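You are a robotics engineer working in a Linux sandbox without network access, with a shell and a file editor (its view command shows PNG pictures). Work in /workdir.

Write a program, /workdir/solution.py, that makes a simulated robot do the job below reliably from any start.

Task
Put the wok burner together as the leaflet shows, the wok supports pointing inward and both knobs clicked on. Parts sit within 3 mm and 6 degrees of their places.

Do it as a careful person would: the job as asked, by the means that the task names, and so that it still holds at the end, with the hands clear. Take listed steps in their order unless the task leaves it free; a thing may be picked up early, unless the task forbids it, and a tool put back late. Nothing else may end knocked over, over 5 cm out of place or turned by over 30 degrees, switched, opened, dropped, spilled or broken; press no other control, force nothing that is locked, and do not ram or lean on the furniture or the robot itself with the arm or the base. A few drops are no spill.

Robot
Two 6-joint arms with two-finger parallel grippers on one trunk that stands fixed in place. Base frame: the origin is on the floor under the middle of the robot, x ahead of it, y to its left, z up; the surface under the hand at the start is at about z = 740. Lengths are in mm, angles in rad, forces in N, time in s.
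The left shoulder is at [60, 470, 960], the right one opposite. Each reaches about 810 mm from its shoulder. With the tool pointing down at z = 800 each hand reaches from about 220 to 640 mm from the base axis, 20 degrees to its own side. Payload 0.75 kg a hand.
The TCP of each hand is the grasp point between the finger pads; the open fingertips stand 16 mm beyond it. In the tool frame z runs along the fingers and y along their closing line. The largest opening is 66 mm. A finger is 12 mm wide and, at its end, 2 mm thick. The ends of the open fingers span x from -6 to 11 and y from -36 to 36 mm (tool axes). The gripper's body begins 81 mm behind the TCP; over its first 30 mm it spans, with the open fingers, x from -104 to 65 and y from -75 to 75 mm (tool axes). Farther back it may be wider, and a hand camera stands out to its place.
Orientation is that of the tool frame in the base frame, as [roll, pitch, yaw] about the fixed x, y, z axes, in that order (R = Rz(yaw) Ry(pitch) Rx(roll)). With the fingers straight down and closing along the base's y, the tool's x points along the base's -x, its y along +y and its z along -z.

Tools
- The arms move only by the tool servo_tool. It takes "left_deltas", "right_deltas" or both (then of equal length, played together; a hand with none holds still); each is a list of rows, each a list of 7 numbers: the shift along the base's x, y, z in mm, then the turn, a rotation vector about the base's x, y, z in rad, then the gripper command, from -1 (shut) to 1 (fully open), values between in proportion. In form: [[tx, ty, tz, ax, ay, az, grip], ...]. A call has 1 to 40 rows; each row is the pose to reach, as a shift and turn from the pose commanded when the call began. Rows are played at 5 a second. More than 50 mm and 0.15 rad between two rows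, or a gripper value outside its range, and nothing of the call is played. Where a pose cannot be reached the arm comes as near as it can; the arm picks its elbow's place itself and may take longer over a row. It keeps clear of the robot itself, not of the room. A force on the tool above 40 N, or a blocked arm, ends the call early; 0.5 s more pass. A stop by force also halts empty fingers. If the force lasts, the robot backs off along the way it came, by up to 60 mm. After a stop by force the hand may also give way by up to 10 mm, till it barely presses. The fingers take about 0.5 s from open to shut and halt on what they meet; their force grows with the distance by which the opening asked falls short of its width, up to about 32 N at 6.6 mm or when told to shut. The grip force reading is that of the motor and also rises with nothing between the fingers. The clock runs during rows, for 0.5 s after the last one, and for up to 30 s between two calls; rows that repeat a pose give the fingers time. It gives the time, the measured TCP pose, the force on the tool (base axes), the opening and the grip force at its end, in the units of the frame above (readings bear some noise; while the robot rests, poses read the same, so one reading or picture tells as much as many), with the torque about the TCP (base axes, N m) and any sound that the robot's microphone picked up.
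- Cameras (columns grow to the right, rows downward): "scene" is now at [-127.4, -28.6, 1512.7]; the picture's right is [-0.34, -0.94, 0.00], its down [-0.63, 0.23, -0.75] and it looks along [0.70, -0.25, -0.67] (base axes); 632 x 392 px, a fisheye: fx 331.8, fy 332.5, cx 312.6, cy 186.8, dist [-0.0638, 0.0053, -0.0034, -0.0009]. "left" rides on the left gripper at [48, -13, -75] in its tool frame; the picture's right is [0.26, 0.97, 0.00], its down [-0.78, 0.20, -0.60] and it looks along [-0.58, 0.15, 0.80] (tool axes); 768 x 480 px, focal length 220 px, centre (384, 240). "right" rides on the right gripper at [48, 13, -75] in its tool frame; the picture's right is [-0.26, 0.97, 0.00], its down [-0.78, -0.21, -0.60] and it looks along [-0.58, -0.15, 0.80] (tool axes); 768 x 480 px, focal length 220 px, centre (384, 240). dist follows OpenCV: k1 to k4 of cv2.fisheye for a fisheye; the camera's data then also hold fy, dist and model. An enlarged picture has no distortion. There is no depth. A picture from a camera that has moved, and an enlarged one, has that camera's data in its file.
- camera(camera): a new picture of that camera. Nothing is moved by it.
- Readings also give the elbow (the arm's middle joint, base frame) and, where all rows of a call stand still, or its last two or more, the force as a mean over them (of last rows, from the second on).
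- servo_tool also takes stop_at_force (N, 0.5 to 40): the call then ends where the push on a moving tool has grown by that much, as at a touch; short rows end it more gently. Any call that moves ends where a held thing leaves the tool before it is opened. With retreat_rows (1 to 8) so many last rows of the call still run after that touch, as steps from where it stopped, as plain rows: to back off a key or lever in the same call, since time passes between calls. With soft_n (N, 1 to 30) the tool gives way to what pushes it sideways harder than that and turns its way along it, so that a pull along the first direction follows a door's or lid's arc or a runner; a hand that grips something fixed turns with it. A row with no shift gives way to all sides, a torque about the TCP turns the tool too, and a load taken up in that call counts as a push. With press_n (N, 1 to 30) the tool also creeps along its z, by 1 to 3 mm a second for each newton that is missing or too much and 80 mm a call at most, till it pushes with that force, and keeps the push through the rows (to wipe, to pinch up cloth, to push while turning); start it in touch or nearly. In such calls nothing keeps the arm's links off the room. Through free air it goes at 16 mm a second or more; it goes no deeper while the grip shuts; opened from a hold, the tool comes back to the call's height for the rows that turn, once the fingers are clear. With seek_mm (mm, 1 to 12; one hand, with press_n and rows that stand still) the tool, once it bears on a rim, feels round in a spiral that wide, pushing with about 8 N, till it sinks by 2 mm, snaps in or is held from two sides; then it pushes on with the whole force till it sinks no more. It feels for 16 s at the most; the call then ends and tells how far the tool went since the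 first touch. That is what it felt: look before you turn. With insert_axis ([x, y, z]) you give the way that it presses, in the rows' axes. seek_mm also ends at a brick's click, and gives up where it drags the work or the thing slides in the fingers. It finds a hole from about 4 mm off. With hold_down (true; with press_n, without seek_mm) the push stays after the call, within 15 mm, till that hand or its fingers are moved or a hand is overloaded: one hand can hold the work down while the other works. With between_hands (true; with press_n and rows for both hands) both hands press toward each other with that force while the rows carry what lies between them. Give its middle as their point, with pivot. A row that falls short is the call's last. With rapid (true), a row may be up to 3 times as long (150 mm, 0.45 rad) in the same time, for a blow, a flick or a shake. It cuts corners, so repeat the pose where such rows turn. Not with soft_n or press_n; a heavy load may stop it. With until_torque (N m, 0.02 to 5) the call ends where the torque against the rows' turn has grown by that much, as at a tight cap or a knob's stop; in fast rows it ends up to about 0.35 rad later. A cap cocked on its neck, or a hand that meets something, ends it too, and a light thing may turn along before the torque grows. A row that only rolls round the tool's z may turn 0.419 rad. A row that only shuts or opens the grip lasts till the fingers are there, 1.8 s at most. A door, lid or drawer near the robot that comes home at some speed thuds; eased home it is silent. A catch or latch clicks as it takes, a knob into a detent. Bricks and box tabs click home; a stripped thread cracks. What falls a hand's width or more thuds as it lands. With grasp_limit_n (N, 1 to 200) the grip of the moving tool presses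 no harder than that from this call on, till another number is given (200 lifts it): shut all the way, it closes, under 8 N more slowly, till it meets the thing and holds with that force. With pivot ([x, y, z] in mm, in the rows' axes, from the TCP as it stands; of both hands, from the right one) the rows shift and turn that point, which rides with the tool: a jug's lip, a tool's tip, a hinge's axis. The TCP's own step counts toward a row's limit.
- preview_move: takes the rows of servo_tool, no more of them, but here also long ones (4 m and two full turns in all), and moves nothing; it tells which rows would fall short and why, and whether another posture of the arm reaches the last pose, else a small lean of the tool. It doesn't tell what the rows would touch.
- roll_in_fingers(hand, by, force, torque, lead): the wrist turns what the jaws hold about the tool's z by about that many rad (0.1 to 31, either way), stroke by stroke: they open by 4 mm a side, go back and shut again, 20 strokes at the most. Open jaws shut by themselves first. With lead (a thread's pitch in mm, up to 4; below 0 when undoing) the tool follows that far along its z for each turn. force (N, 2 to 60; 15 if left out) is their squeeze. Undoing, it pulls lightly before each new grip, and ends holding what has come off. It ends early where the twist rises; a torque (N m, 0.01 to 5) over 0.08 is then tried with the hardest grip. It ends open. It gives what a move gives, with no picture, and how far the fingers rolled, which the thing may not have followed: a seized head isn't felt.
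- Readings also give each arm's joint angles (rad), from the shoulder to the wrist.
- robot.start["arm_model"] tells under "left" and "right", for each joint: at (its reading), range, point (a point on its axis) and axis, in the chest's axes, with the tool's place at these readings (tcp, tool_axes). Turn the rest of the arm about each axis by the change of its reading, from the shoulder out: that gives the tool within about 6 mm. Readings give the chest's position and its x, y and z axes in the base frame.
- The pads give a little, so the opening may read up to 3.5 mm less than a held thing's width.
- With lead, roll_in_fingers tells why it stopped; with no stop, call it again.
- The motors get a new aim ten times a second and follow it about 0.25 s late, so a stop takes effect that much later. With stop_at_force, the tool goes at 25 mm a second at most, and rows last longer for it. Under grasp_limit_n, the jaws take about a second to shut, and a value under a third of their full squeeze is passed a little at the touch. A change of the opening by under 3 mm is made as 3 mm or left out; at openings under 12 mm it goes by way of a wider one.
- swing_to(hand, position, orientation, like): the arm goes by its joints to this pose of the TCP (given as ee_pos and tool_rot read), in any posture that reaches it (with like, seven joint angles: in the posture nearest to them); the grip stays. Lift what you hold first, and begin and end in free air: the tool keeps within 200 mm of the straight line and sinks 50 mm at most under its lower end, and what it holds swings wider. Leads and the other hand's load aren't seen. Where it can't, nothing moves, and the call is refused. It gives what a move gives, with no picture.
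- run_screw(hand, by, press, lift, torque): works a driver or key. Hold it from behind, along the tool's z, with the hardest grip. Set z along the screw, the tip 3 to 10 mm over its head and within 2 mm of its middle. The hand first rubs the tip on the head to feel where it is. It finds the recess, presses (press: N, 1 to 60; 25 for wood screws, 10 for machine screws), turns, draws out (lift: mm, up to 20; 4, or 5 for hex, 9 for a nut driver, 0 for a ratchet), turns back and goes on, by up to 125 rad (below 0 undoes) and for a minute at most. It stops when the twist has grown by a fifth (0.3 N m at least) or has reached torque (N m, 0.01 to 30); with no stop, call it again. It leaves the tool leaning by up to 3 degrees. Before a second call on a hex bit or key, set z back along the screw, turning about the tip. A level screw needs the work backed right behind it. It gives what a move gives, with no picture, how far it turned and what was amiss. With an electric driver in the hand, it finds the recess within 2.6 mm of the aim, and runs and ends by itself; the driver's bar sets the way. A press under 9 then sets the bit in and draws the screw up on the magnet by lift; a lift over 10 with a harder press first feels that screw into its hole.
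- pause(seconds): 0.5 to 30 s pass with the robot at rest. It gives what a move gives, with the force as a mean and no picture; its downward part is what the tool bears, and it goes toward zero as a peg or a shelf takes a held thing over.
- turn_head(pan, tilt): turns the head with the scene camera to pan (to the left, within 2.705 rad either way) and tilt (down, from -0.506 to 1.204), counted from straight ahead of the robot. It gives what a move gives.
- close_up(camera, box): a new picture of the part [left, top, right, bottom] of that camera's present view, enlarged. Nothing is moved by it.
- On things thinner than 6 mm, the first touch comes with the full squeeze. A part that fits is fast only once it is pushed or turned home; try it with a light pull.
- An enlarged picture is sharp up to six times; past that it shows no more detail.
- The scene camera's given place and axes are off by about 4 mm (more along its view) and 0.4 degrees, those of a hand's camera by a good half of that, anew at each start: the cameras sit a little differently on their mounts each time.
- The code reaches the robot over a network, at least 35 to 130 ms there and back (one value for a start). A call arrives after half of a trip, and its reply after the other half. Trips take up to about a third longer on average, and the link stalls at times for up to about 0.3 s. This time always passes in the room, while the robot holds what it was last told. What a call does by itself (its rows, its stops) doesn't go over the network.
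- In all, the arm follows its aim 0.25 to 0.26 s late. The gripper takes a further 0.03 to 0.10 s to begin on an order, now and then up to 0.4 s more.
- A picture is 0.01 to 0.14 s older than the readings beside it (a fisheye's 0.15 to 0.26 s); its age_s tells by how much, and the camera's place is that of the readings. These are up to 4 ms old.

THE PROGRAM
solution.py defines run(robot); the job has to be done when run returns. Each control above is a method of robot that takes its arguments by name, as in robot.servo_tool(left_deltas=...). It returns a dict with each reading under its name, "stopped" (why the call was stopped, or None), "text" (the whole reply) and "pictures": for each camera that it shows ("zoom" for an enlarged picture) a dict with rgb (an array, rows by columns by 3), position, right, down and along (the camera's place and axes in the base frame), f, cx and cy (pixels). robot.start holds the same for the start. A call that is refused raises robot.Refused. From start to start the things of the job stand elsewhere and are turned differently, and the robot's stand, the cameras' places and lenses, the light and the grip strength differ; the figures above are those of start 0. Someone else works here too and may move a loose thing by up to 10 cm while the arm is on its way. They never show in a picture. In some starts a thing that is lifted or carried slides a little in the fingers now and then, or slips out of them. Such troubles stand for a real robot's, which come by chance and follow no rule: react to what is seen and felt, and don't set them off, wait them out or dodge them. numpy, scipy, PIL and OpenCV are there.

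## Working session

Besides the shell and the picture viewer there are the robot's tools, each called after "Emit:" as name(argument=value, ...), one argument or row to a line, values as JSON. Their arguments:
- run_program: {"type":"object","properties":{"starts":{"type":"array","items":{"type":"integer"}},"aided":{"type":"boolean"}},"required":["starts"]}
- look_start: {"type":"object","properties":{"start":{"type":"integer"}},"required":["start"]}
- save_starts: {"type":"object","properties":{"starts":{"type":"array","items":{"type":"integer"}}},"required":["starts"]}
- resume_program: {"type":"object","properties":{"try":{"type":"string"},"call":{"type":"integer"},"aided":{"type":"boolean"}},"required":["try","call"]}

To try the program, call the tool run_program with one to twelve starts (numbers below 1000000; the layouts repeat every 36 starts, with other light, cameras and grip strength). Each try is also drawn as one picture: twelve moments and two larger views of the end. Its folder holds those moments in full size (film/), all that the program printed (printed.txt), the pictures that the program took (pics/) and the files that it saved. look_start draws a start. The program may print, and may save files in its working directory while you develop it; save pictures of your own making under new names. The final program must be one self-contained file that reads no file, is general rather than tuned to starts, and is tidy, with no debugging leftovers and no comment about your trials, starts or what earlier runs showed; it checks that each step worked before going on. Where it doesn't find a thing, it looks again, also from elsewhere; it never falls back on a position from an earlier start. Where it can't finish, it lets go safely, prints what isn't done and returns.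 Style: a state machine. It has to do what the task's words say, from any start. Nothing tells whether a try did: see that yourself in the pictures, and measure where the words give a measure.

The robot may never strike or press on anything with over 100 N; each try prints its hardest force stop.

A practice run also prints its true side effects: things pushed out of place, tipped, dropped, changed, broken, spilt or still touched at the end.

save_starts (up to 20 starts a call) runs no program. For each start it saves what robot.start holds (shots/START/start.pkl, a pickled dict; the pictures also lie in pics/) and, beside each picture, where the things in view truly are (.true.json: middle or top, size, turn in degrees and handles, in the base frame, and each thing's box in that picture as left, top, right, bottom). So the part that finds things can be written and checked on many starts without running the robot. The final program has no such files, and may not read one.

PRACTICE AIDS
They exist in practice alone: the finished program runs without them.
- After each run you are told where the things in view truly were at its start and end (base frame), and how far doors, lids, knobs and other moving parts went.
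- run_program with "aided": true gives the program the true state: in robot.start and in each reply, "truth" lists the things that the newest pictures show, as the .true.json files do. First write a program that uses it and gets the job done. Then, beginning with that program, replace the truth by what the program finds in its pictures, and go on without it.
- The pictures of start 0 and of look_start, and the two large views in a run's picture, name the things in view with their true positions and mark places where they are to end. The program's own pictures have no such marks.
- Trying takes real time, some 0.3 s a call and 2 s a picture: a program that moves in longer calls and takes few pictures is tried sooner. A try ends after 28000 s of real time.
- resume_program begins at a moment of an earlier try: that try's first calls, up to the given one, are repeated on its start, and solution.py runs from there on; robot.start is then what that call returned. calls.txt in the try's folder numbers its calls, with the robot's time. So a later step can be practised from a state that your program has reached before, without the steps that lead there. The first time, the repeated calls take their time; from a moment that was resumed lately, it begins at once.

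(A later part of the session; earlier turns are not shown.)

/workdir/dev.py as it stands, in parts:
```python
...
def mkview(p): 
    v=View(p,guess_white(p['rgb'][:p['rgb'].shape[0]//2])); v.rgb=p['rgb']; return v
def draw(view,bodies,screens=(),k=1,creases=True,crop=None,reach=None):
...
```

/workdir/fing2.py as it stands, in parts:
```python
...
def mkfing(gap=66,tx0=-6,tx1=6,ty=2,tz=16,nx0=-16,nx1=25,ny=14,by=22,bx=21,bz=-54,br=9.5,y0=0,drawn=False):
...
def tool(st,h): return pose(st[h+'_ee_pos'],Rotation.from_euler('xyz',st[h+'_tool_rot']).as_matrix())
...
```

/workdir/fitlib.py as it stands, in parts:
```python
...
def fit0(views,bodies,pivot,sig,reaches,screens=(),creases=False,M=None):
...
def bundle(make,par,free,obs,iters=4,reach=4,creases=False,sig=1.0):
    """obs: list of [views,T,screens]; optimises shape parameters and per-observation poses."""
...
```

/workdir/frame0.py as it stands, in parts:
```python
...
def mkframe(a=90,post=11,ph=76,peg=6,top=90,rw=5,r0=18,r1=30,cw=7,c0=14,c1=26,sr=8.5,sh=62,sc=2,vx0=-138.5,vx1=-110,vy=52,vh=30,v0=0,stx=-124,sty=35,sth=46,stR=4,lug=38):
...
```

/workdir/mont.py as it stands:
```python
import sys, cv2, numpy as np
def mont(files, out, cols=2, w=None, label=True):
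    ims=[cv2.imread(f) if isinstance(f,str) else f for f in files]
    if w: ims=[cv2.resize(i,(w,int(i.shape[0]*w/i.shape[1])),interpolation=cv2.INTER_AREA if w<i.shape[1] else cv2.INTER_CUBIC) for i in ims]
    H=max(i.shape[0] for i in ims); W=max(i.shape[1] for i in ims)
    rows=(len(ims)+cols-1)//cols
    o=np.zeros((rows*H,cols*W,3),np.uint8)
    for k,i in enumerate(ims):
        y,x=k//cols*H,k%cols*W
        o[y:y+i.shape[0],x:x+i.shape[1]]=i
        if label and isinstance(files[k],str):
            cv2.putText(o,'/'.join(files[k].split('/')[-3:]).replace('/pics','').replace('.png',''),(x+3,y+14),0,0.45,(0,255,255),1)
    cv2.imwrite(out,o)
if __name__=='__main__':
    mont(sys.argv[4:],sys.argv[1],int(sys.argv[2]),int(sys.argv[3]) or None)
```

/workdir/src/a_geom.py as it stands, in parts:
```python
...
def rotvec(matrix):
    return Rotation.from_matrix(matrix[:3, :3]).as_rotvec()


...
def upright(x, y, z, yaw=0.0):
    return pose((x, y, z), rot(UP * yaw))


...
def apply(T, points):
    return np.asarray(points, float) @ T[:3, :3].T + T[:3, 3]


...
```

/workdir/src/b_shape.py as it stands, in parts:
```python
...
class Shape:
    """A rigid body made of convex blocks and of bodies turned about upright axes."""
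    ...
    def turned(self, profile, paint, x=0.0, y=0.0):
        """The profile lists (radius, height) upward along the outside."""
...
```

View /workdir/v/a.png

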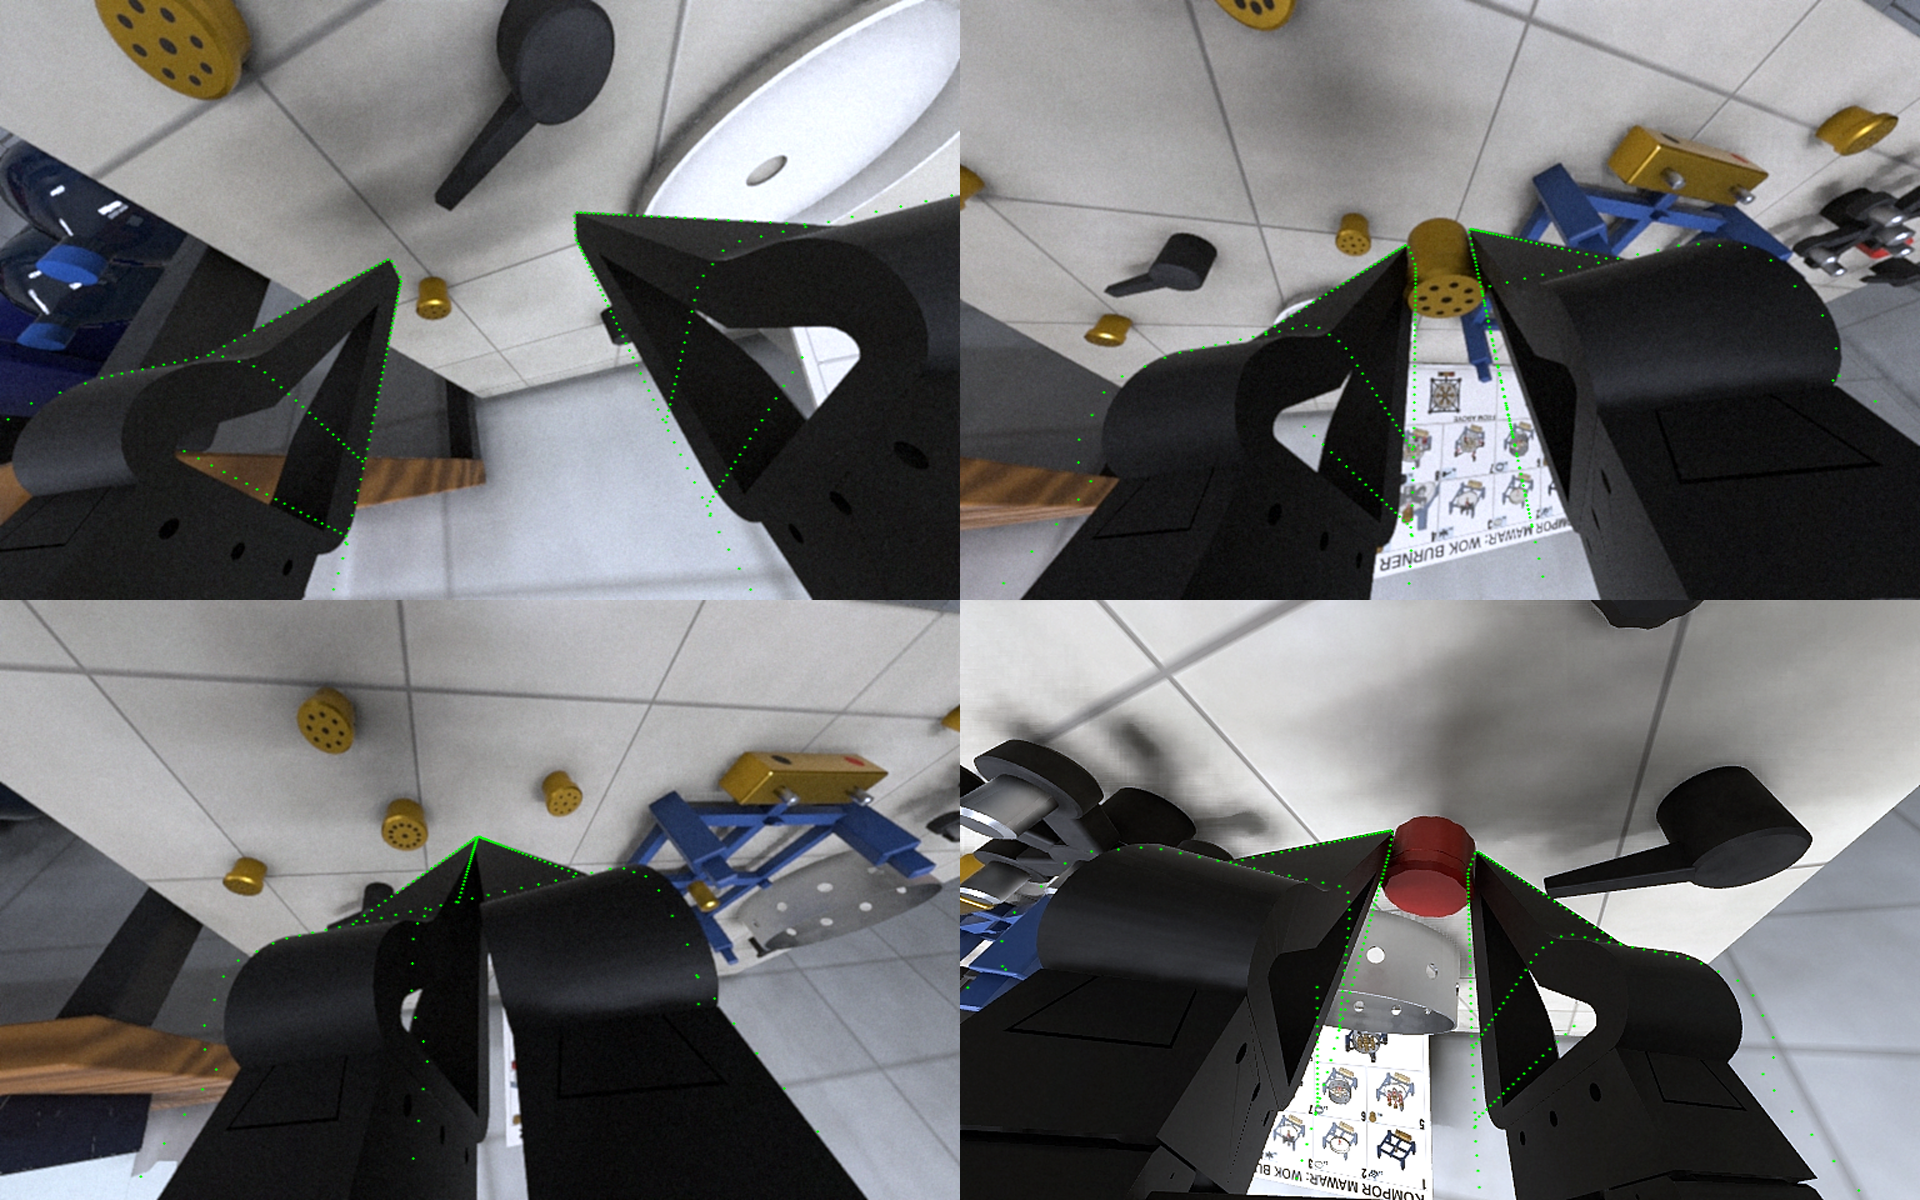

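```bash
cd /workdir; cat > frame1.py <<'EOF'
from frame0 import *
from fing2 import mkfing,tool
FING=mkfing(66,-1.5,9.5,1,nx0=-15,nx1=23,ny=25)
C={2:(406.5,-145),8:(456.5,5),10:(456.5,-95)}
obs=[]; s=mkframe(post=11,rw=5,r0=16,r1=26,cw=6,c0=14,c1=26)
for st in C:
    L=pickle.load(open(f'runs/004_start{st}/log.pkl','rb')); T=upright(*C[st],740); last={}
    for l in L[1:]:
        v=mkview(l['pic']); h=l['cam']
        scr=[] if h=='scene' else [(FING,tool(l['state'],h))]
        M,q,n=fit0([v],[(s,T)],v.eye,[8]*3+[.06]*3,[30,30,25,12,6,4],scr)
        if l['tag']=='small' and len(obs)%3: v.image=None; obs.append(None); continue
        obs.append([[v],M@T,scr,st,h,l['tag'],q,n])
obs=[o for o in obs if o]
print([round(o[6],2) for o in obs])
obs=[o for o in obs if o[6]>0.3]
import inspect
par={k:p.default for k,p in inspect.signature(mkframe).parameters.items()}; par.update(rw=5,r0=16,r1=26,cw=6,c0=14,c1=26)
free='post ph peg rw r0 r1 cw c0 c1 sr sh sc vx0 vx1 vy vh v0 stx sty sth stR top'.split()
par=bundle(mkframe,par,free,obs,iters=3,reach=7)
par=bundle(mkframe,par,free,obs,iters=3,reach=3,creases=True)
s=mkframe(**par)
mont([draw(o[0][0],[(s,o[1])],o[2],k=1.5,reach=3,crop=(70,0,700,330) if o[4]!='scene' else None) for o in (obs[0],obs[5],obs[9],obs[20])],'v/a.png',2)
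EOF
time python3 frame1.py
```

```text
[np.float64(0.46), np.float64(0.51), np.float64(0.51), np.float64(0.52), np.float64(0.52), np.float64(0.53), np.float64(0.54), np.float64(0.57), np.float64(0.57), np.float64(0.58), np.float64(0.5), np.float64(0.5), np.float64(0.6), np.float64(0.55), np.float64(0.56), np.float64(0.54), np.float64(0.55), np.float64(0.56), np.float64(0.56), np.float64(0.58), np.float64(0.54), np.float64(0.58), np.float64(0.57), np.float64(0.44), np.float64(0.59), np.float64(0.45), np.float64(0.5), np.float64(0.5), np.float64(0.5), np.float64(0.49), np.float64(0.47), np.float64(0.5), np.float64(0.53), np.float64(0.48), np.float64(0.56), np.float64(0.49), np.float64(0.51), np.float64(0.55), np.float64(0.5), np.float64(0.48), np.float64(0.47), np.float64(0.47), np.float64(0.55), np.float64(0.5), np.float64(0.49), np.float64(0.49), np.float64(0.5), np.float64(0.53), np.float64(0.39), np.float64(0.54), np.float64(0.48), np.float64(0.47), np.float64(0.46), np.float64(0.45), np.float64(0.44), np.float64(0.47), np.float64(0.46), np.float64(0.53), np.float64(0.46), np.float64(0.57), np.float64(0.46), np.float64(0.49), np.float64(0.52), np.float64(0.51), np.float64(0.49), np.float64(0.48), np.float64(0.51), np.float64(0.52), np.float64(0.5), np.float64(0.52), np.float64(0.45), np.float64(0.53), np.float64(0.52), np.float64(0.38), np.float64(0.58)]
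0 q 0.509 {'post': 10.76, 'ph': 70.68, 'peg': 5.95, 'rw': 5.28, 'r0': 12.73, 'r1': 24.18, 'cw': 5.94, 'c0': 11.52, 'c1': 24.55, 'sr': 8.54, 'sh': 59.26, 'sc': 5.18, 'vx0': -138.06, 'vx1': -110.37, 'vy': 53.22, 'vh': 28.91, 'v0': -1.41, 'stx': -124.16, 'sty': 34.49, 'sth': 45.27, 'stR': 3.46, 'top': 88.34}
1 q 0.644 {'post': 10.72, 'ph': 69.35, 'peg': 5.95, 'rw': 5.59, 'r0': 12.05, 'r1': 23.4, 'cw': 6.06, 'c0': 11.05, 'c1': 23.93, 'sr': 8.6, 'sh': 56.8, 'sc': 3.08, 'vx0': -137.87, 'vx1': -110.4, 'vy': 53.64, 'vh': 29.02, 'v0': -1.77, 'stx': -124.09, 'sty': 34.25, 'sth': 45.22, 'stR': 3.34, 'top': 88.08}
2 q 0.678 {'post': 10.72, 'ph': 69.33, 'peg': 5.94, 'rw': 5.73, 'r0': 12.1, 'r1': 23.23, 'cw': 6.12, 'c0': 11.09, 'c1': 23.82, 'sr': 8.65, 'sh': 55.87, 'sc': 2.13, 'vx0': -137.78, 'vx1': -110.41, 'vy': 54.03, 'vh': 29.25, 'v0': -1.81, 'stx': -124.04, 'sty': 34.15, 'sth': 45.31, 'stR': 3.32, 'top': 88.19}
sd {'post': 0.01, 'ph': 0.08, 'peg': 0.01, 'rw': 0.01, 'r0': 0.07, 'r1': 0.06, 'cw': 0.03, 'c0': 0.09, 'c1': 0.08, 'sr': 0.02, 'sh': 0.44, 'sc': 0.45, 'vx0': 0.06, 'vx1': 0.04, 'vy': 0.06, 'vh': 0.11, 'v0': 0.15, 'stx': 0.04, 'sty': 0.06, 'sth': 0.13, 'stR': 0.04, 'top': 0.07}
0 q 0.446 {'post': 10.72, 'ph': 69.38, 'peg': 5.95, 'rw': 5.85, 'r0': 12.21, 'r1': 23.08, 'cw': 6.16, 'c0': 11.24, 'c1': 23.78, 'sr': 8.74, 'sh': 55.59, 'sc': 2.0, 'vx0': -137.9, 'vx1': -110.49, 'vy': 54.31, 'vh': 29.12, 'v0': -1.81, 'stx': -124.01, 'sty': 34.09, 'sth': 45.41, 'stR': 3.38, 'top': 88.14}
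1 q 0.450 {'post': 10.72, 'ph': 69.41, 'peg': 5.95, 'rw': 5.89, 'r0': 12.24, 'r1': 23.04, 'cw': 6.19, 'c0': 11.31, 'c1': 23.74, 'sr': 8.81, 'sh': 55.52, 'sc': 1.99, 'vx0': -137.94, 'vx1': -110.54, 'vy': 54.51, 'vh': 29.09, 'v0': -1.8, 'stx': -124.01, 'sty': 34.03, 'sth': 45.48, 'stR': 3.41, 'top': 88.13}
2 q 0.451 {'post': 10.72, 'ph': 69.44, 'peg': 5.95, 'rw': 5.9, 'r0': 12.26, 'r1': 23.04, 'cw': 6.21, 'c0': 11.37, 'c1': 23.71, 'sr': 8.83, 'sh': 55.52, 'sc': 2.0, 'vx0': -137.98, 'vx1': -110.57, 'vy': 54.67, 'vh': 29.08, 'v0': -1.75, 'stx': -124.01, 'sty': 34.0, 'sth': 45.52, 'stR': 3.42, 'top': 88.15}
sd {'post': 0.01, 'ph': 0.07, 'peg': 0.01, 'rw': 0.01, 'r0': 0.07, 'r1': 0.06, 'cw': 0.01, 'c0': 0.08, 'c1': 0.07, 'sr': 0.02, 'sh': 0.08, 'sc': 0.04, 'vx0': 0.05, 'vx1': 0.03, 'vy': 0.06, 'vh': 0.1, 'v0': 0.14, 'stx': 0.03, 'sty': 0.05, 'sth': 0.09, 'stR': 0.02, 'top': 0.07}
real	1m25.426s
user	1m32.122s
sys	0m2.058s
```

View /workdir/v/a.png

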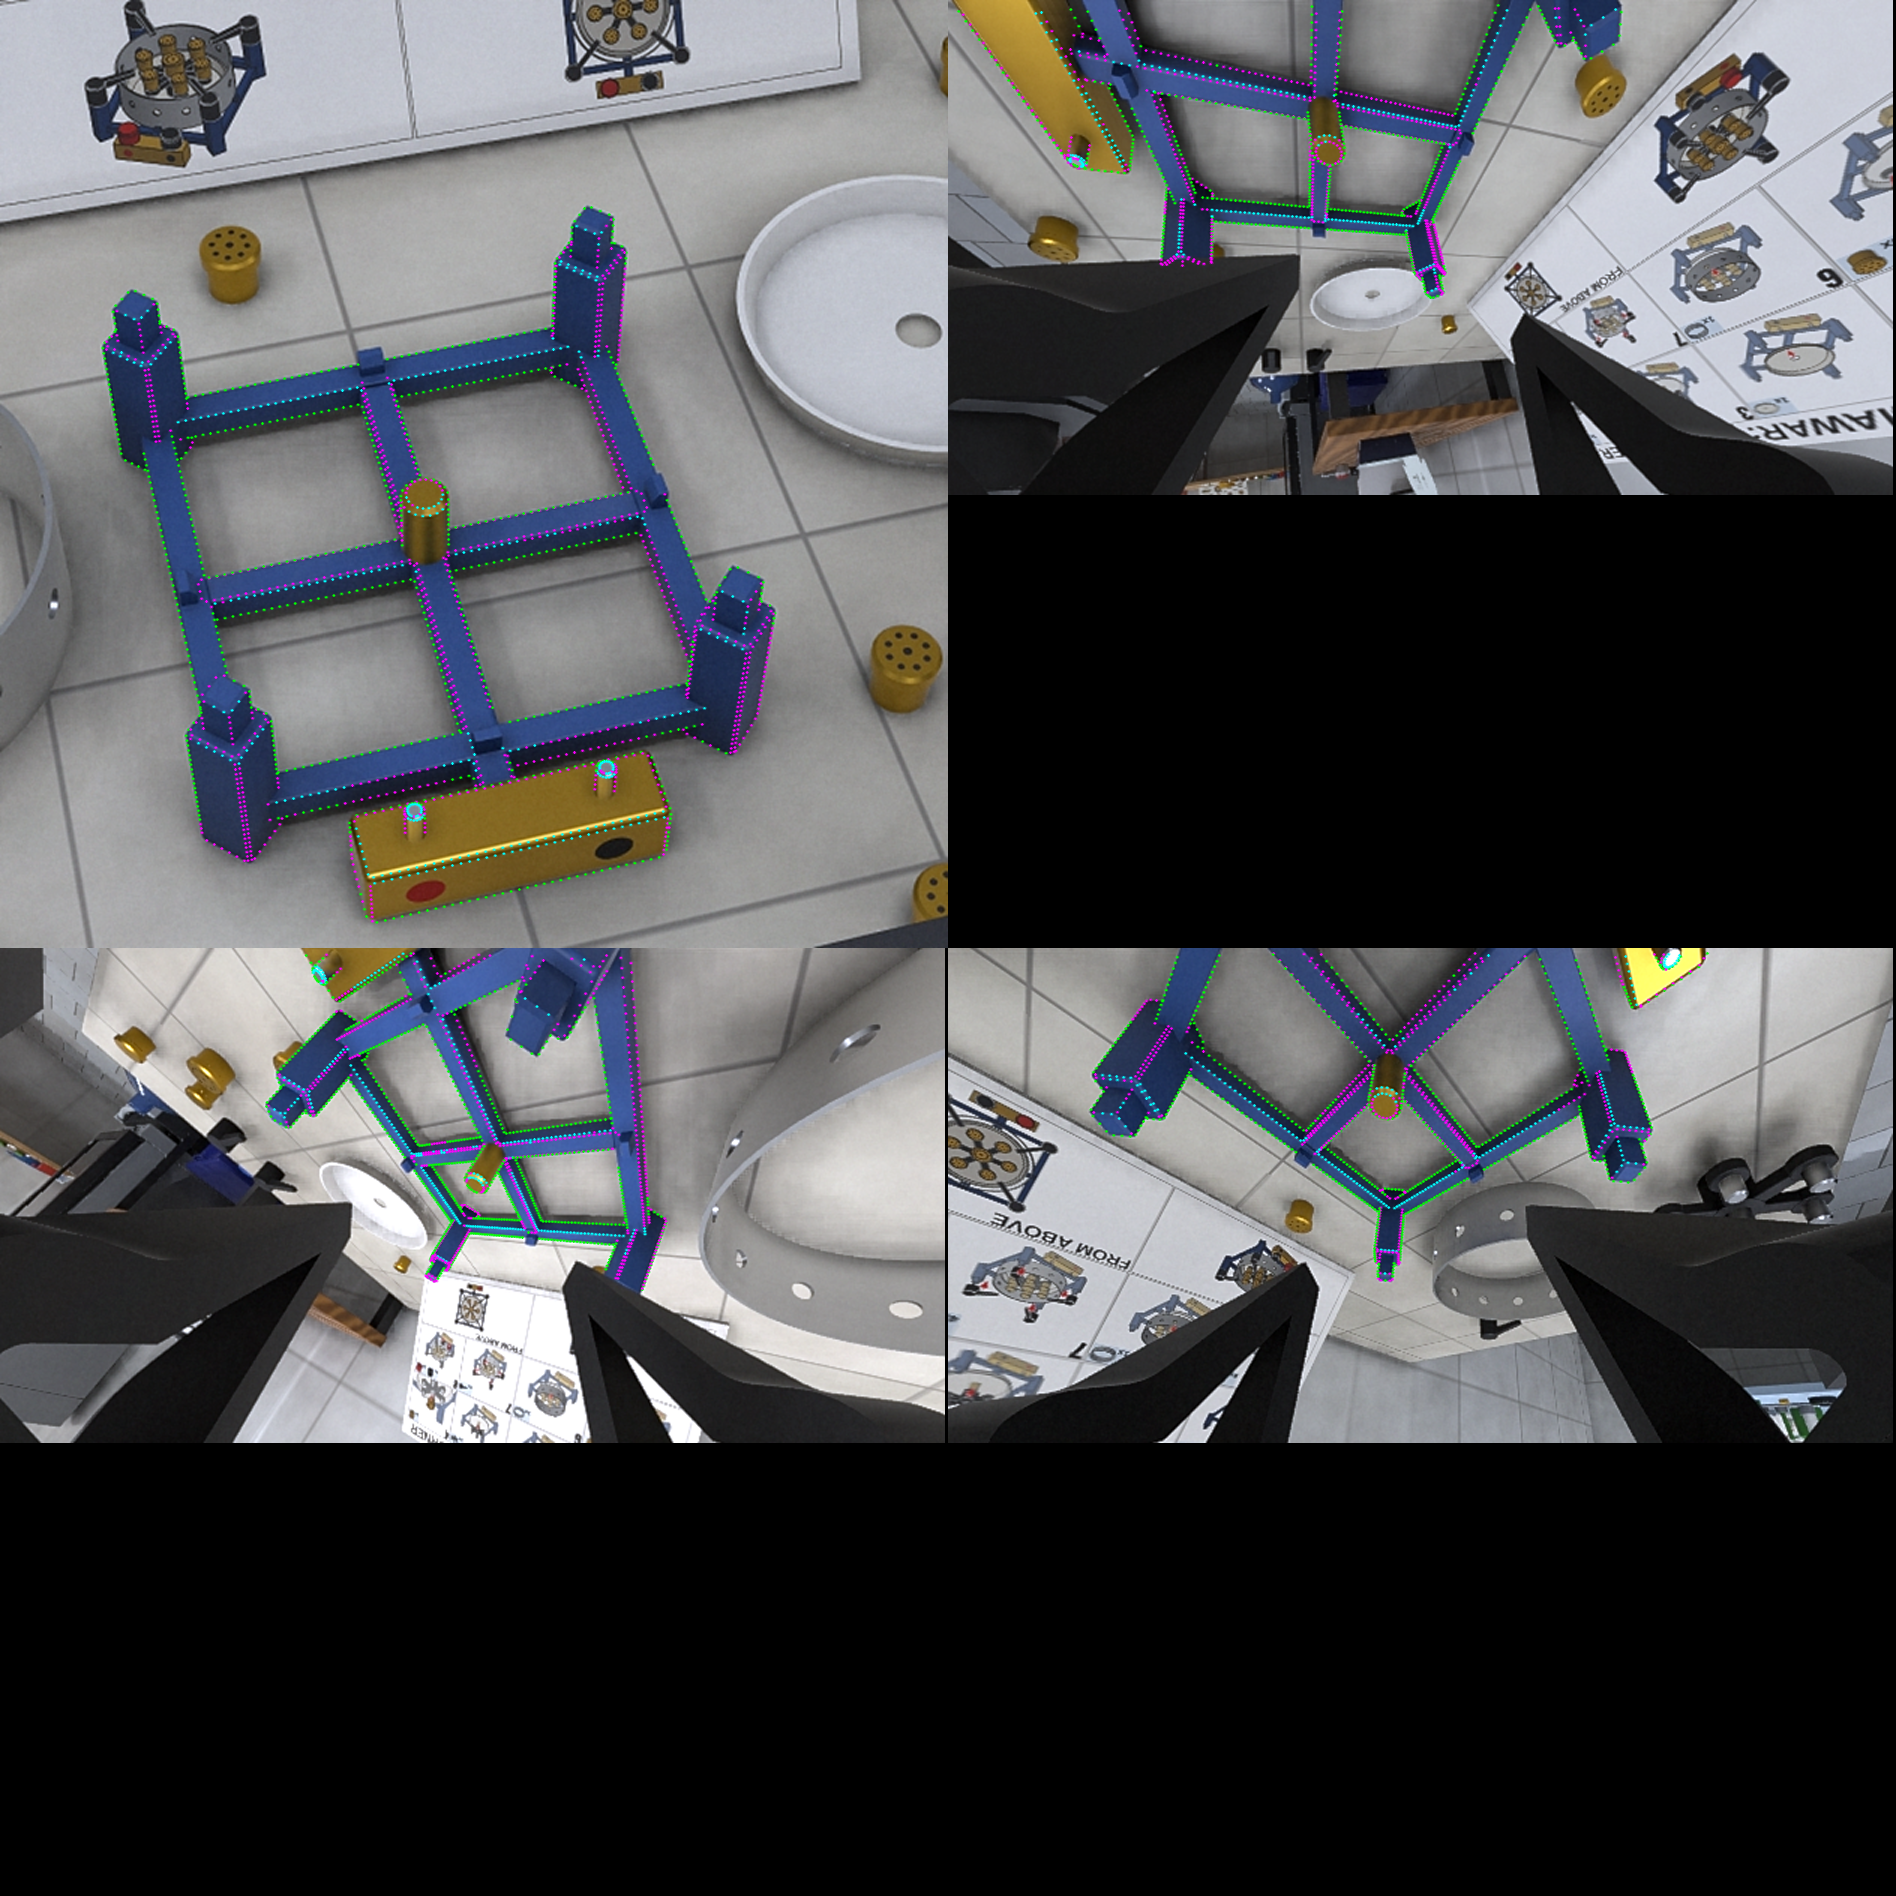

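```bash
cd /workdir; cat > frame2.py <<'EOF'
from fitlib import *
from fing2 import mkfing,tool
import inspect
def mkframe(a=90,post=11,pb=1.5,p0=0,ph=72,peg=6,top=90,rw=6,ra=90,r0=14,r1=25,cw=6.5,cw2=6.5,cb=1.5,c0=13,c1=25.5,sr=9,sh=57.4,sc=2,vx0=-138,vx1=-110,vy=55,vh=31,v0=0,vb=1.5,stx=-124,sty=34,sth=47.4,stR=3.5,lug=33):
    s=Shape(3.0)
    for k in range(4):
        side=upright(0,0,0,k*math.pi/2); corner=side@upright(a,a,0,math.pi/4)
        s.box((-post,post),(-post,post),(p0,ph),BLUE,corner,bevel=pb)
        s.box((-peg,peg),(-peg,peg),(ph-1,top),BLUE,corner)
        s.box((ra-rw,ra+rw),(-88,88),(r0,r1),BLUE,side)
        s.box((87.5,93),(-5.5,5.5),(r1-1,lug),BLUE,side,drawn=False)
    s.box((-112,88),(-cw,cw),(c0,c1),BLUE,bevel=cb); s.box((-cw2,cw2),(-88,88),(c0,c1),BLUE,bevel=cb)
    s.turned([(sr,c1-1),(sr,sh-sc),(sr-sc,sh),(0,sh)],BRASS)
    s.box((vx0,vx1),(-vy,vy),(v0,vh),BRASS,bevel=vb)
    for y in (-sty,sty): s.turned([(stR,vh),(stR,sth-1),(stR-1,sth),(0,sth)],STEEL,stx,y)
    return s
def defaults(f): return {k:p.default for k,p in inspect.signature(f).parameters.items()}
FING=mkfing(66,-1.5,9.5,1,nx0=-15,nx1=23,ny=25)
C={2:(406.5,-145),8:(456.5,5),10:(456.5,-95)}
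if __name__=='__main__':
    obs=[]; s=mkframe(); out=[]
    for st in C:
        L=pickle.load(open(f'runs/004_start{st}/log.pkl','rb')); T=upright(*C[st],740)
        for i,l in enumerate(L[1:]):
            v=mkview(l['pic']); h=l['cam']
            scr=[] if h=='scene' else [(FING,tool(l['state'],h))]
            M,q,n=fit0([v],[(s,T)],v.eye,[8]*3+[.06]*3,[30,25,12,6,4,3],scr)
            out.append((st,h,l['tag'],l['state'],v.pose,T,M,q))
            if l['tag']!='small' or i%6==1: obs.append([[v],M@T,scr])
    pickle.dump(out,open('armerr.pkl','wb'))
    free='post pb p0 ph peg rw ra r0 r1 cw cw2 cb c0 c1 sr sh vx0 vx1 vy vh v0 vb stx sty sth stR'.split()
    par=bundle(mkframe,defaults(mkframe),free,obs,iters=4,reach=3)
EOF
time python3 frame2.py
cat > an3.py <<'EOF'
from dev import *
from fing2 import tool
out=pickle.load(open('armerr.pkl','rb'))
for st,h,tag,s,cam,T,M,q in out:
    E=inv(M)
    if h=='scene': print(st,'scene',apply(E,cam[:3,3])-cam[:3,3],np.degrees(rotvec(E))); continue
    if st==2: continue
    W=tool(s,h); D=inv(W)@E@W
    print(st,h,tag,'%.2f'%q,'base',apply(E,W[:3,3])-W[:3,3],np.degrees(rotvec(E)),'tool',D[:3,3],np.degrees(rotvec(D)),np.array(s[h+'_joint angles'])[[0,1,3,4,5,6]])
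EOF
python3 an3.py | awk 'NR<44'
```

```text
0 q 0.664 {'post': 10.93, 'pb': 1.46, 'p0': 1.38, 'ph': 71.53, 'peg': 5.95, 'rw': 5.93, 'ra': 89.99, 'r0': 14.07, 'r1': 24.88, 'cw': 6.49, 'cw2': 6.28, 'cb': 0.93, 'c0': 13.33, 'c1': 25.13, 'sr': 8.89, 'sh': 57.32, 'vx0': -137.85, 'vx1': -110.25, 'vy': 54.87, 'vh': 31.61, 'v0': -0.79, 'vb': 2.09, 'stx': -124.02, 'sty': 34.05, 'sth': 47.31, 'stR': 3.46}
1 q 0.688 {'post': 10.58, 'pb': 0.66, 'p0': 1.77, 'ph': 71.05, 'peg': 5.93, 'rw': 5.91, 'ra': 89.99, 'r0': 13.98, 'r1': 24.78, 'cw': 6.48, 'cw2': 6.2, 'cb': 0.55, 'c0': 13.5, 'c1': 24.74, 'sr': 8.85, 'sh': 57.26, 'vx0': -137.81, 'vx1': -110.35, 'vy': 54.82, 'vh': 31.42, 'v0': -0.78, 'vb': 1.92, 'stx': -124.05, 'sty': 34.08, 'sth': 47.2, 'stR': 3.43}
2 q 0.693 {'post': 10.51, 'pb': 0.49, 'p0': 1.84, 'ph': 70.92, 'peg': 5.92, 'rw': 5.9, 'ra': 89.99, 'r0': 13.94, 'r1': 24.75, 'cw': 6.49, 'cw2': 6.19, 'cb': 0.1, 'c0': 13.87, 'c1': 24.27, 'sr': 8.83, 'sh': 57.25, 'vx0': -137.79, 'vx1': -110.39, 'vy': 54.8, 'vh': 31.3, 'v0': -0.72, 'vb': 1.82, 'stx': -124.05, 'sty': 34.11, 'sth': 47.15, 'stR': 3.42}
3 q 0.693 {'post': 10.49, 'pb': 0.45, 'p0': 1.86, 'ph': 70.89, 'peg': 5.92, 'rw': 5.9, 'ra': 89.99, 'r0': 13.93, 'r1': 24.74, 'cw': 6.5, 'cw2': 6.18, 'cb': -0.24, 'c0': 14.17, 'c1': 23.92, 'sr': 8.82, 'sh': 57.25, 'vx0': -137.78, 'vx1': -110.42, 'vy': 54.79, 'vh': 31.24, 'v0': -0.67, 'vb': 1.75, 'stx': -124.05, 'sty': 34.12, 'sth': 47.12, 'stR': 3.42}
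sd {'post': 0.03, 'pb': 0.07, 'p0': 0.09, 'ph': 0.07, 'peg': 0.01, 'rw': 0.01, 'ra': 0.02, 'r0': 0.06, 'r1': 0.06, 'cw': 0.03, 'cw2': 0.03, 'cb': 0.47, 'c0': 0.46, 'c1': 0.46, 'sr': 0.03, 'sh': 0.08, 'vx0': 0.06, 'vx1': 0.05, 'vy': 0.08, 'vh': 0.18, 'v0': 0.23, 'vb': 0.21, 'stx': 0.05, 'sty': 0.08, 'sth': 0.13, 'stR': 0.04}
2 scene [ 1.76 -2.25  4.53] [-0.17  0.06  0.07]
8 scene [ 0.47 -0.74  6.81] [ 0.15 -0.2  -0.04]
8 left small 0.63 base [-0.11 -7.1   6.46] [-1.6  -0.73  0.23] tool [-8.03 -4.71 -2.34] [ 0.27 -1.69 -0.47] [ 0.86  0.58  1.36 -0.01  0.6   0.01]
8 left small 0.65 base [-0.17 -7.25  6.54] [-1.6  -0.71  0.18] tool [-8.21 -4.77 -2.26] [ 0.29 -1.68 -0.45] [ 0.87  0.58  1.34 -0.02  0.61  0.02]
8 left small 0.63 base [ 0.05 -7.19  6.37] [-1.62 -0.72  0.24] tool [-8.23 -4.5  -2.07] [ 0.25 -1.71 -0.47] [ 0.87  0.58  1.35  0.01  0.61 -0.02]
8 left small 0.64 base [ 0.1  -7.    6.33] [-1.58 -0.77  0.29] tool [-8.19 -4.23 -2.04] [ 0.14 -1.71 -0.46] [ 0.86  0.58  1.36  0.03  0.59 -0.06]
8 left small 0.64 base [ 0.33 -6.93  6.19] [-1.61 -0.8   0.19] tool [-7.94 -4.39 -2.04] [ 0.29 -1.73 -0.43] [ 0.85  0.59  1.35 -0.01  0.59  0.01]
8 left small 0.64 base [ 0.51 -6.91  6.01] [-1.56 -0.74  0.35] tool [-7.68 -4.68 -1.79] [ 0.29 -1.67 -0.48] [0.86 0.61 1.35 0.06 0.6  0.02]
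8 left small 0.64 base [ 0.26 -7.16  6.02] [-1.62 -0.77  0.27] tool [-8.05 -4.29 -2.09] [ 0.22 -1.74 -0.47] [ 0.85  0.62  1.34  0.02  0.61 -0.04]
8 left small 0.66 base [-0.17 -7.44  5.58] [-1.57 -0.72  0.23] tool [-7.97 -4.45 -1.82] [ 0.17 -1.68 -0.45] [ 0.86  0.62  1.35 -0.01  0.61 -0.06]
8 left small 0.64 base [ 0.07 -7.04  5.94] [-1.58 -0.73  0.27] tool [-7.84 -4.42 -1.97] [ 0.22 -1.69 -0.44] [ 0.88  0.63  1.33  0.03  0.61 -0.03]
8 left small 0.65 base [ 0.03 -7.24  6.05] [-1.6  -0.69  0.23] tool [-8.03 -4.57 -1.88] [ 0.28 -1.67 -0.48] [ 0.88  0.63  1.36 -0.01  0.56  0.01]
8 left small 0.63 base [ 0.1  -7.49  6.05] [-1.56 -0.7   0.35] tool [-8.08 -4.9  -1.83] [ 0.22 -1.67 -0.47] [ 0.9   0.63  1.35  0.06  0.6  -0.02]
8 left small 0.62 base [-0.13 -7.5   5.98] [-1.6  -0.67  0.33] tool [-8.15 -4.75 -1.72] [ 0.2  -1.68 -0.51] [ 0.9   0.63  1.36  0.03  0.57 -0.03]
8 left big 0.59 base [-0.92 -7.07  6.4 ] [-1.6  -0.92  0.32] tool [-9.3  -0.54 -2.24] [-0.88 -1.59 -0.48] [ 0.81  0.47  1.47  0.04  0.55 -0.62]
8 left big 0.66 base [-0.83 -7.22  6.8 ] [-1.63 -0.8   0.51] tool [-9.38 -3.06 -1.36] [-0.48 -1.74 -0.53] [ 0.96  0.47  1.68  0.06  0.27 -0.25]
8 left big 0.67 base [-0.85 -7.79  5.4 ] [-1.76 -0.67  0.16] tool [-8.81 -3.09 -1.86] [-0.13 -1.84 -0.38] [ 0.9   0.52  1.34  0.02  0.77 -0.31]
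8 left big 0.67 base [-0.11 -8.55  4.89] [-1.7  -0.74  0.12] tool [-8.44 -4.68 -1.98] [ 0.24 -1.82 -0.29] [ 0.87  0.49  1.37  0.01  0.89 -0.12]
8 left big 0.70 base [ 1.39 -5.39  7.66] [-1.48 -0.8   0.48] tool [-6.98 -6.02 -2.16] [ 0.64 -1.52 -0.57] [0.87 0.27 1.95 0.06 0.17 0.38]
8 left big 0.65 base [ 0.36 -5.81  7.37] [-1.5 -1.   0.4] tool [-8.51 -2.89 -2.75] [-0.2  -1.76 -0.53] [ 0.76  0.41  1.65  0.05  0.37 -0.19]
8 left big 0.67 base [ 1.22 -6.08  7.4 ] [-1.34 -1.08  0.58] tool [-8.   -4.83 -2.42] [ 0.06 -1.73 -0.56] [0.78 0.41 1.83 0.04 0.21 0.12]
8 left big 0.67 base [ 1.05 -7.17  6.26] [-1.55 -0.9   0.37] tool [-7.82 -5.08 -2.18] [ 0.35 -1.73 -0.5 ] [0.81 0.26 1.8  0.03 0.54 0.08]
8 right small 0.63 base [ 1.09 -5.86 -1.69] [-0.11  2.27 -1.93] tool [ 4.11 -4.56 -0.86] [-0.35  1.43  2.59] [ 0.88  0.61  1.32  0.08  0.64 -0.06]
8 right small 0.63 base [ 0.71 -5.91 -1.48] [-0.18  2.16 -2.06] tool [ 4.11 -4.43 -1.02] [-0.23  1.4   2.63] [ 0.89  0.61  1.36  0.07  0.64 -0.01]
8 right small 0.64 base [ 0.84 -5.84 -1.71] [-0.12  2.2  -2.  ] tool [ 4.14 -4.45 -0.86] [-0.24  1.42  2.6 ] [ 0.89  0.61  1.36  0.05  0.6  -0.01]
8 right small 0.64 base [ 0.54 -5.96 -1.46] [-0.14  2.16 -2.04] tool [ 4.38 -4.18 -1.14] [-0.29  1.38  2.62] [ 0.88  0.61  1.36  0.07  0.62 -0.05]
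8 right small 0.62 base [ 0.88 -6.06 -1.63] [-0.1   2.2  -2.01] tool [ 4.6  -4.25 -0.97] [-0.38  1.38  2.62] [ 0.89  0.61  1.36  0.04  0.6  -0.09]
8 right small 0.61 base [ 0.79 -5.91 -1.25] [-0.12  2.18 -2.05] tool [ 4.17 -4.29 -1.14] [-0.36  1.38  2.64] [ 0.87  0.61  1.36  0.08  0.65 -0.09]
8 right small 0.65 base [ 0.84 -5.97 -1.53] [-0.07  2.15 -2.04] tool [ 4.34 -4.39 -0.8 ] [-0.37  1.38  2.59] [ 0.85  0.61  1.35  0.05  0.65 -0.08]
8 right small 0.64 base [ 0.88 -5.8  -1.92] [ 0.02  2.27 -1.9 ] tool [ 4.28 -4.39 -0.67] [-0.42  1.36  2.6 ] [ 0.84  0.61  1.35  0.09  0.61 -0.09]
8 right small 0.65 base [ 0.69 -5.6  -2.31] [-0.    2.24 -2.01] tool [ 4.48 -4.13 -0.32] [-0.24  1.45  2.62] [ 0.85  0.61  1.33  0.02  0.59 -0.03]
8 right small 0.65 base [ 0.96 -6.11 -1.71] [-0.01  2.13 -2.05] tool [ 4.48 -4.55 -0.61] [-0.38  1.38  2.59] [ 0.86  0.61  1.34  0.01  0.65 -0.04]
8 right small 0.61 base [ 0.71 -6.19 -1.55] [-0.09  2.23 -2.05] tool [ 4.58 -4.4  -0.95] [-0.4   1.45  2.63] [ 0.86  0.61  1.35  0.04  0.65 -0.07]
8 right small 0.65 base [ 0.65 -5.77 -1.7 ] [-0.08  2.25 -1.92] tool [ 4.19 -4.27 -0.91] [-0.33  1.41  2.58] [ 0.86  0.61  1.35  0.08  0.61 -0.05]
8 right big 0.67 base [-0.26 -4.56 -2.36] [ 0.09  2.12 -2.12] tool [ 2.6  -4.41 -0.39] [0.6  1.19 2.69] [0.82 0.43 1.78 0.07 0.27 0.36]
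8 right big 0.64 base [ 0.33 -5.85 -1.28] [-0.11  2.11 -2.15] tool [ 3.84 -4.5  -1.01] [-0.13  1.43  2.65] [0.85 0.43 1.65 0.05 0.56 0.06]
8 right big 0.65 base [ 0.47 -5.29 -1.91] [-0.03  2.22 -2.05] tool [ 3.78 -4.15 -0.62] [-0.07  1.43  2.65] [0.85 0.4  1.64 0.05 0.49 0.03]
8 right big 0.66 base [ 1.29 -6.26 -1.1 ] [-0.24  2.16 -2.04] tool [ 5.28 -3.6  -1.15] [-0.74  1.32  2.57] [ 0.89  0.46  1.44  0.04  0.73 -0.31]
8 right big 0.68 base [ 0.36 -5.67 -1.41] [-0.17  2.11 -2.07] tool [ 3.94 -4.22 -0.97] [-0.14  1.44  2.59] [0.88 0.48 1.41 0.04 0.72 0.05]
8 right big 0.65 base [-0.82 -4.03  0.06] [-0.36  1.78 -2.25] tool [ 1.62 -3.48 -1.48] [0.71 1.29 2.49] [0.8  0.6  1.12 0.01 1.   0.51]
8 right big 0.51 base [ 1.07 -6.15 -1.37] [ 0.06  2.27 -2.01] tool [ 5.59 -3.   -0.74] [-1.    1.19  2.6 ] [ 0.78  0.57  1.49  0.05  0.55 -0.49]
8 right big 0.65 base [ 1.11 -5.33 -1.94] [-0.05  2.37 -1.87] tool [ 3.72 -4.41 -0.44] [-0.31  1.54  2.58] [ 0.85  0.61  1.14  0.04  0.78 -0.02]
10 scene [1.29 3.78 4.76] [ 0.14  0.2  -0.01]
real	0m46.671s
user	0m46.560s
sys	0m1.407s
```

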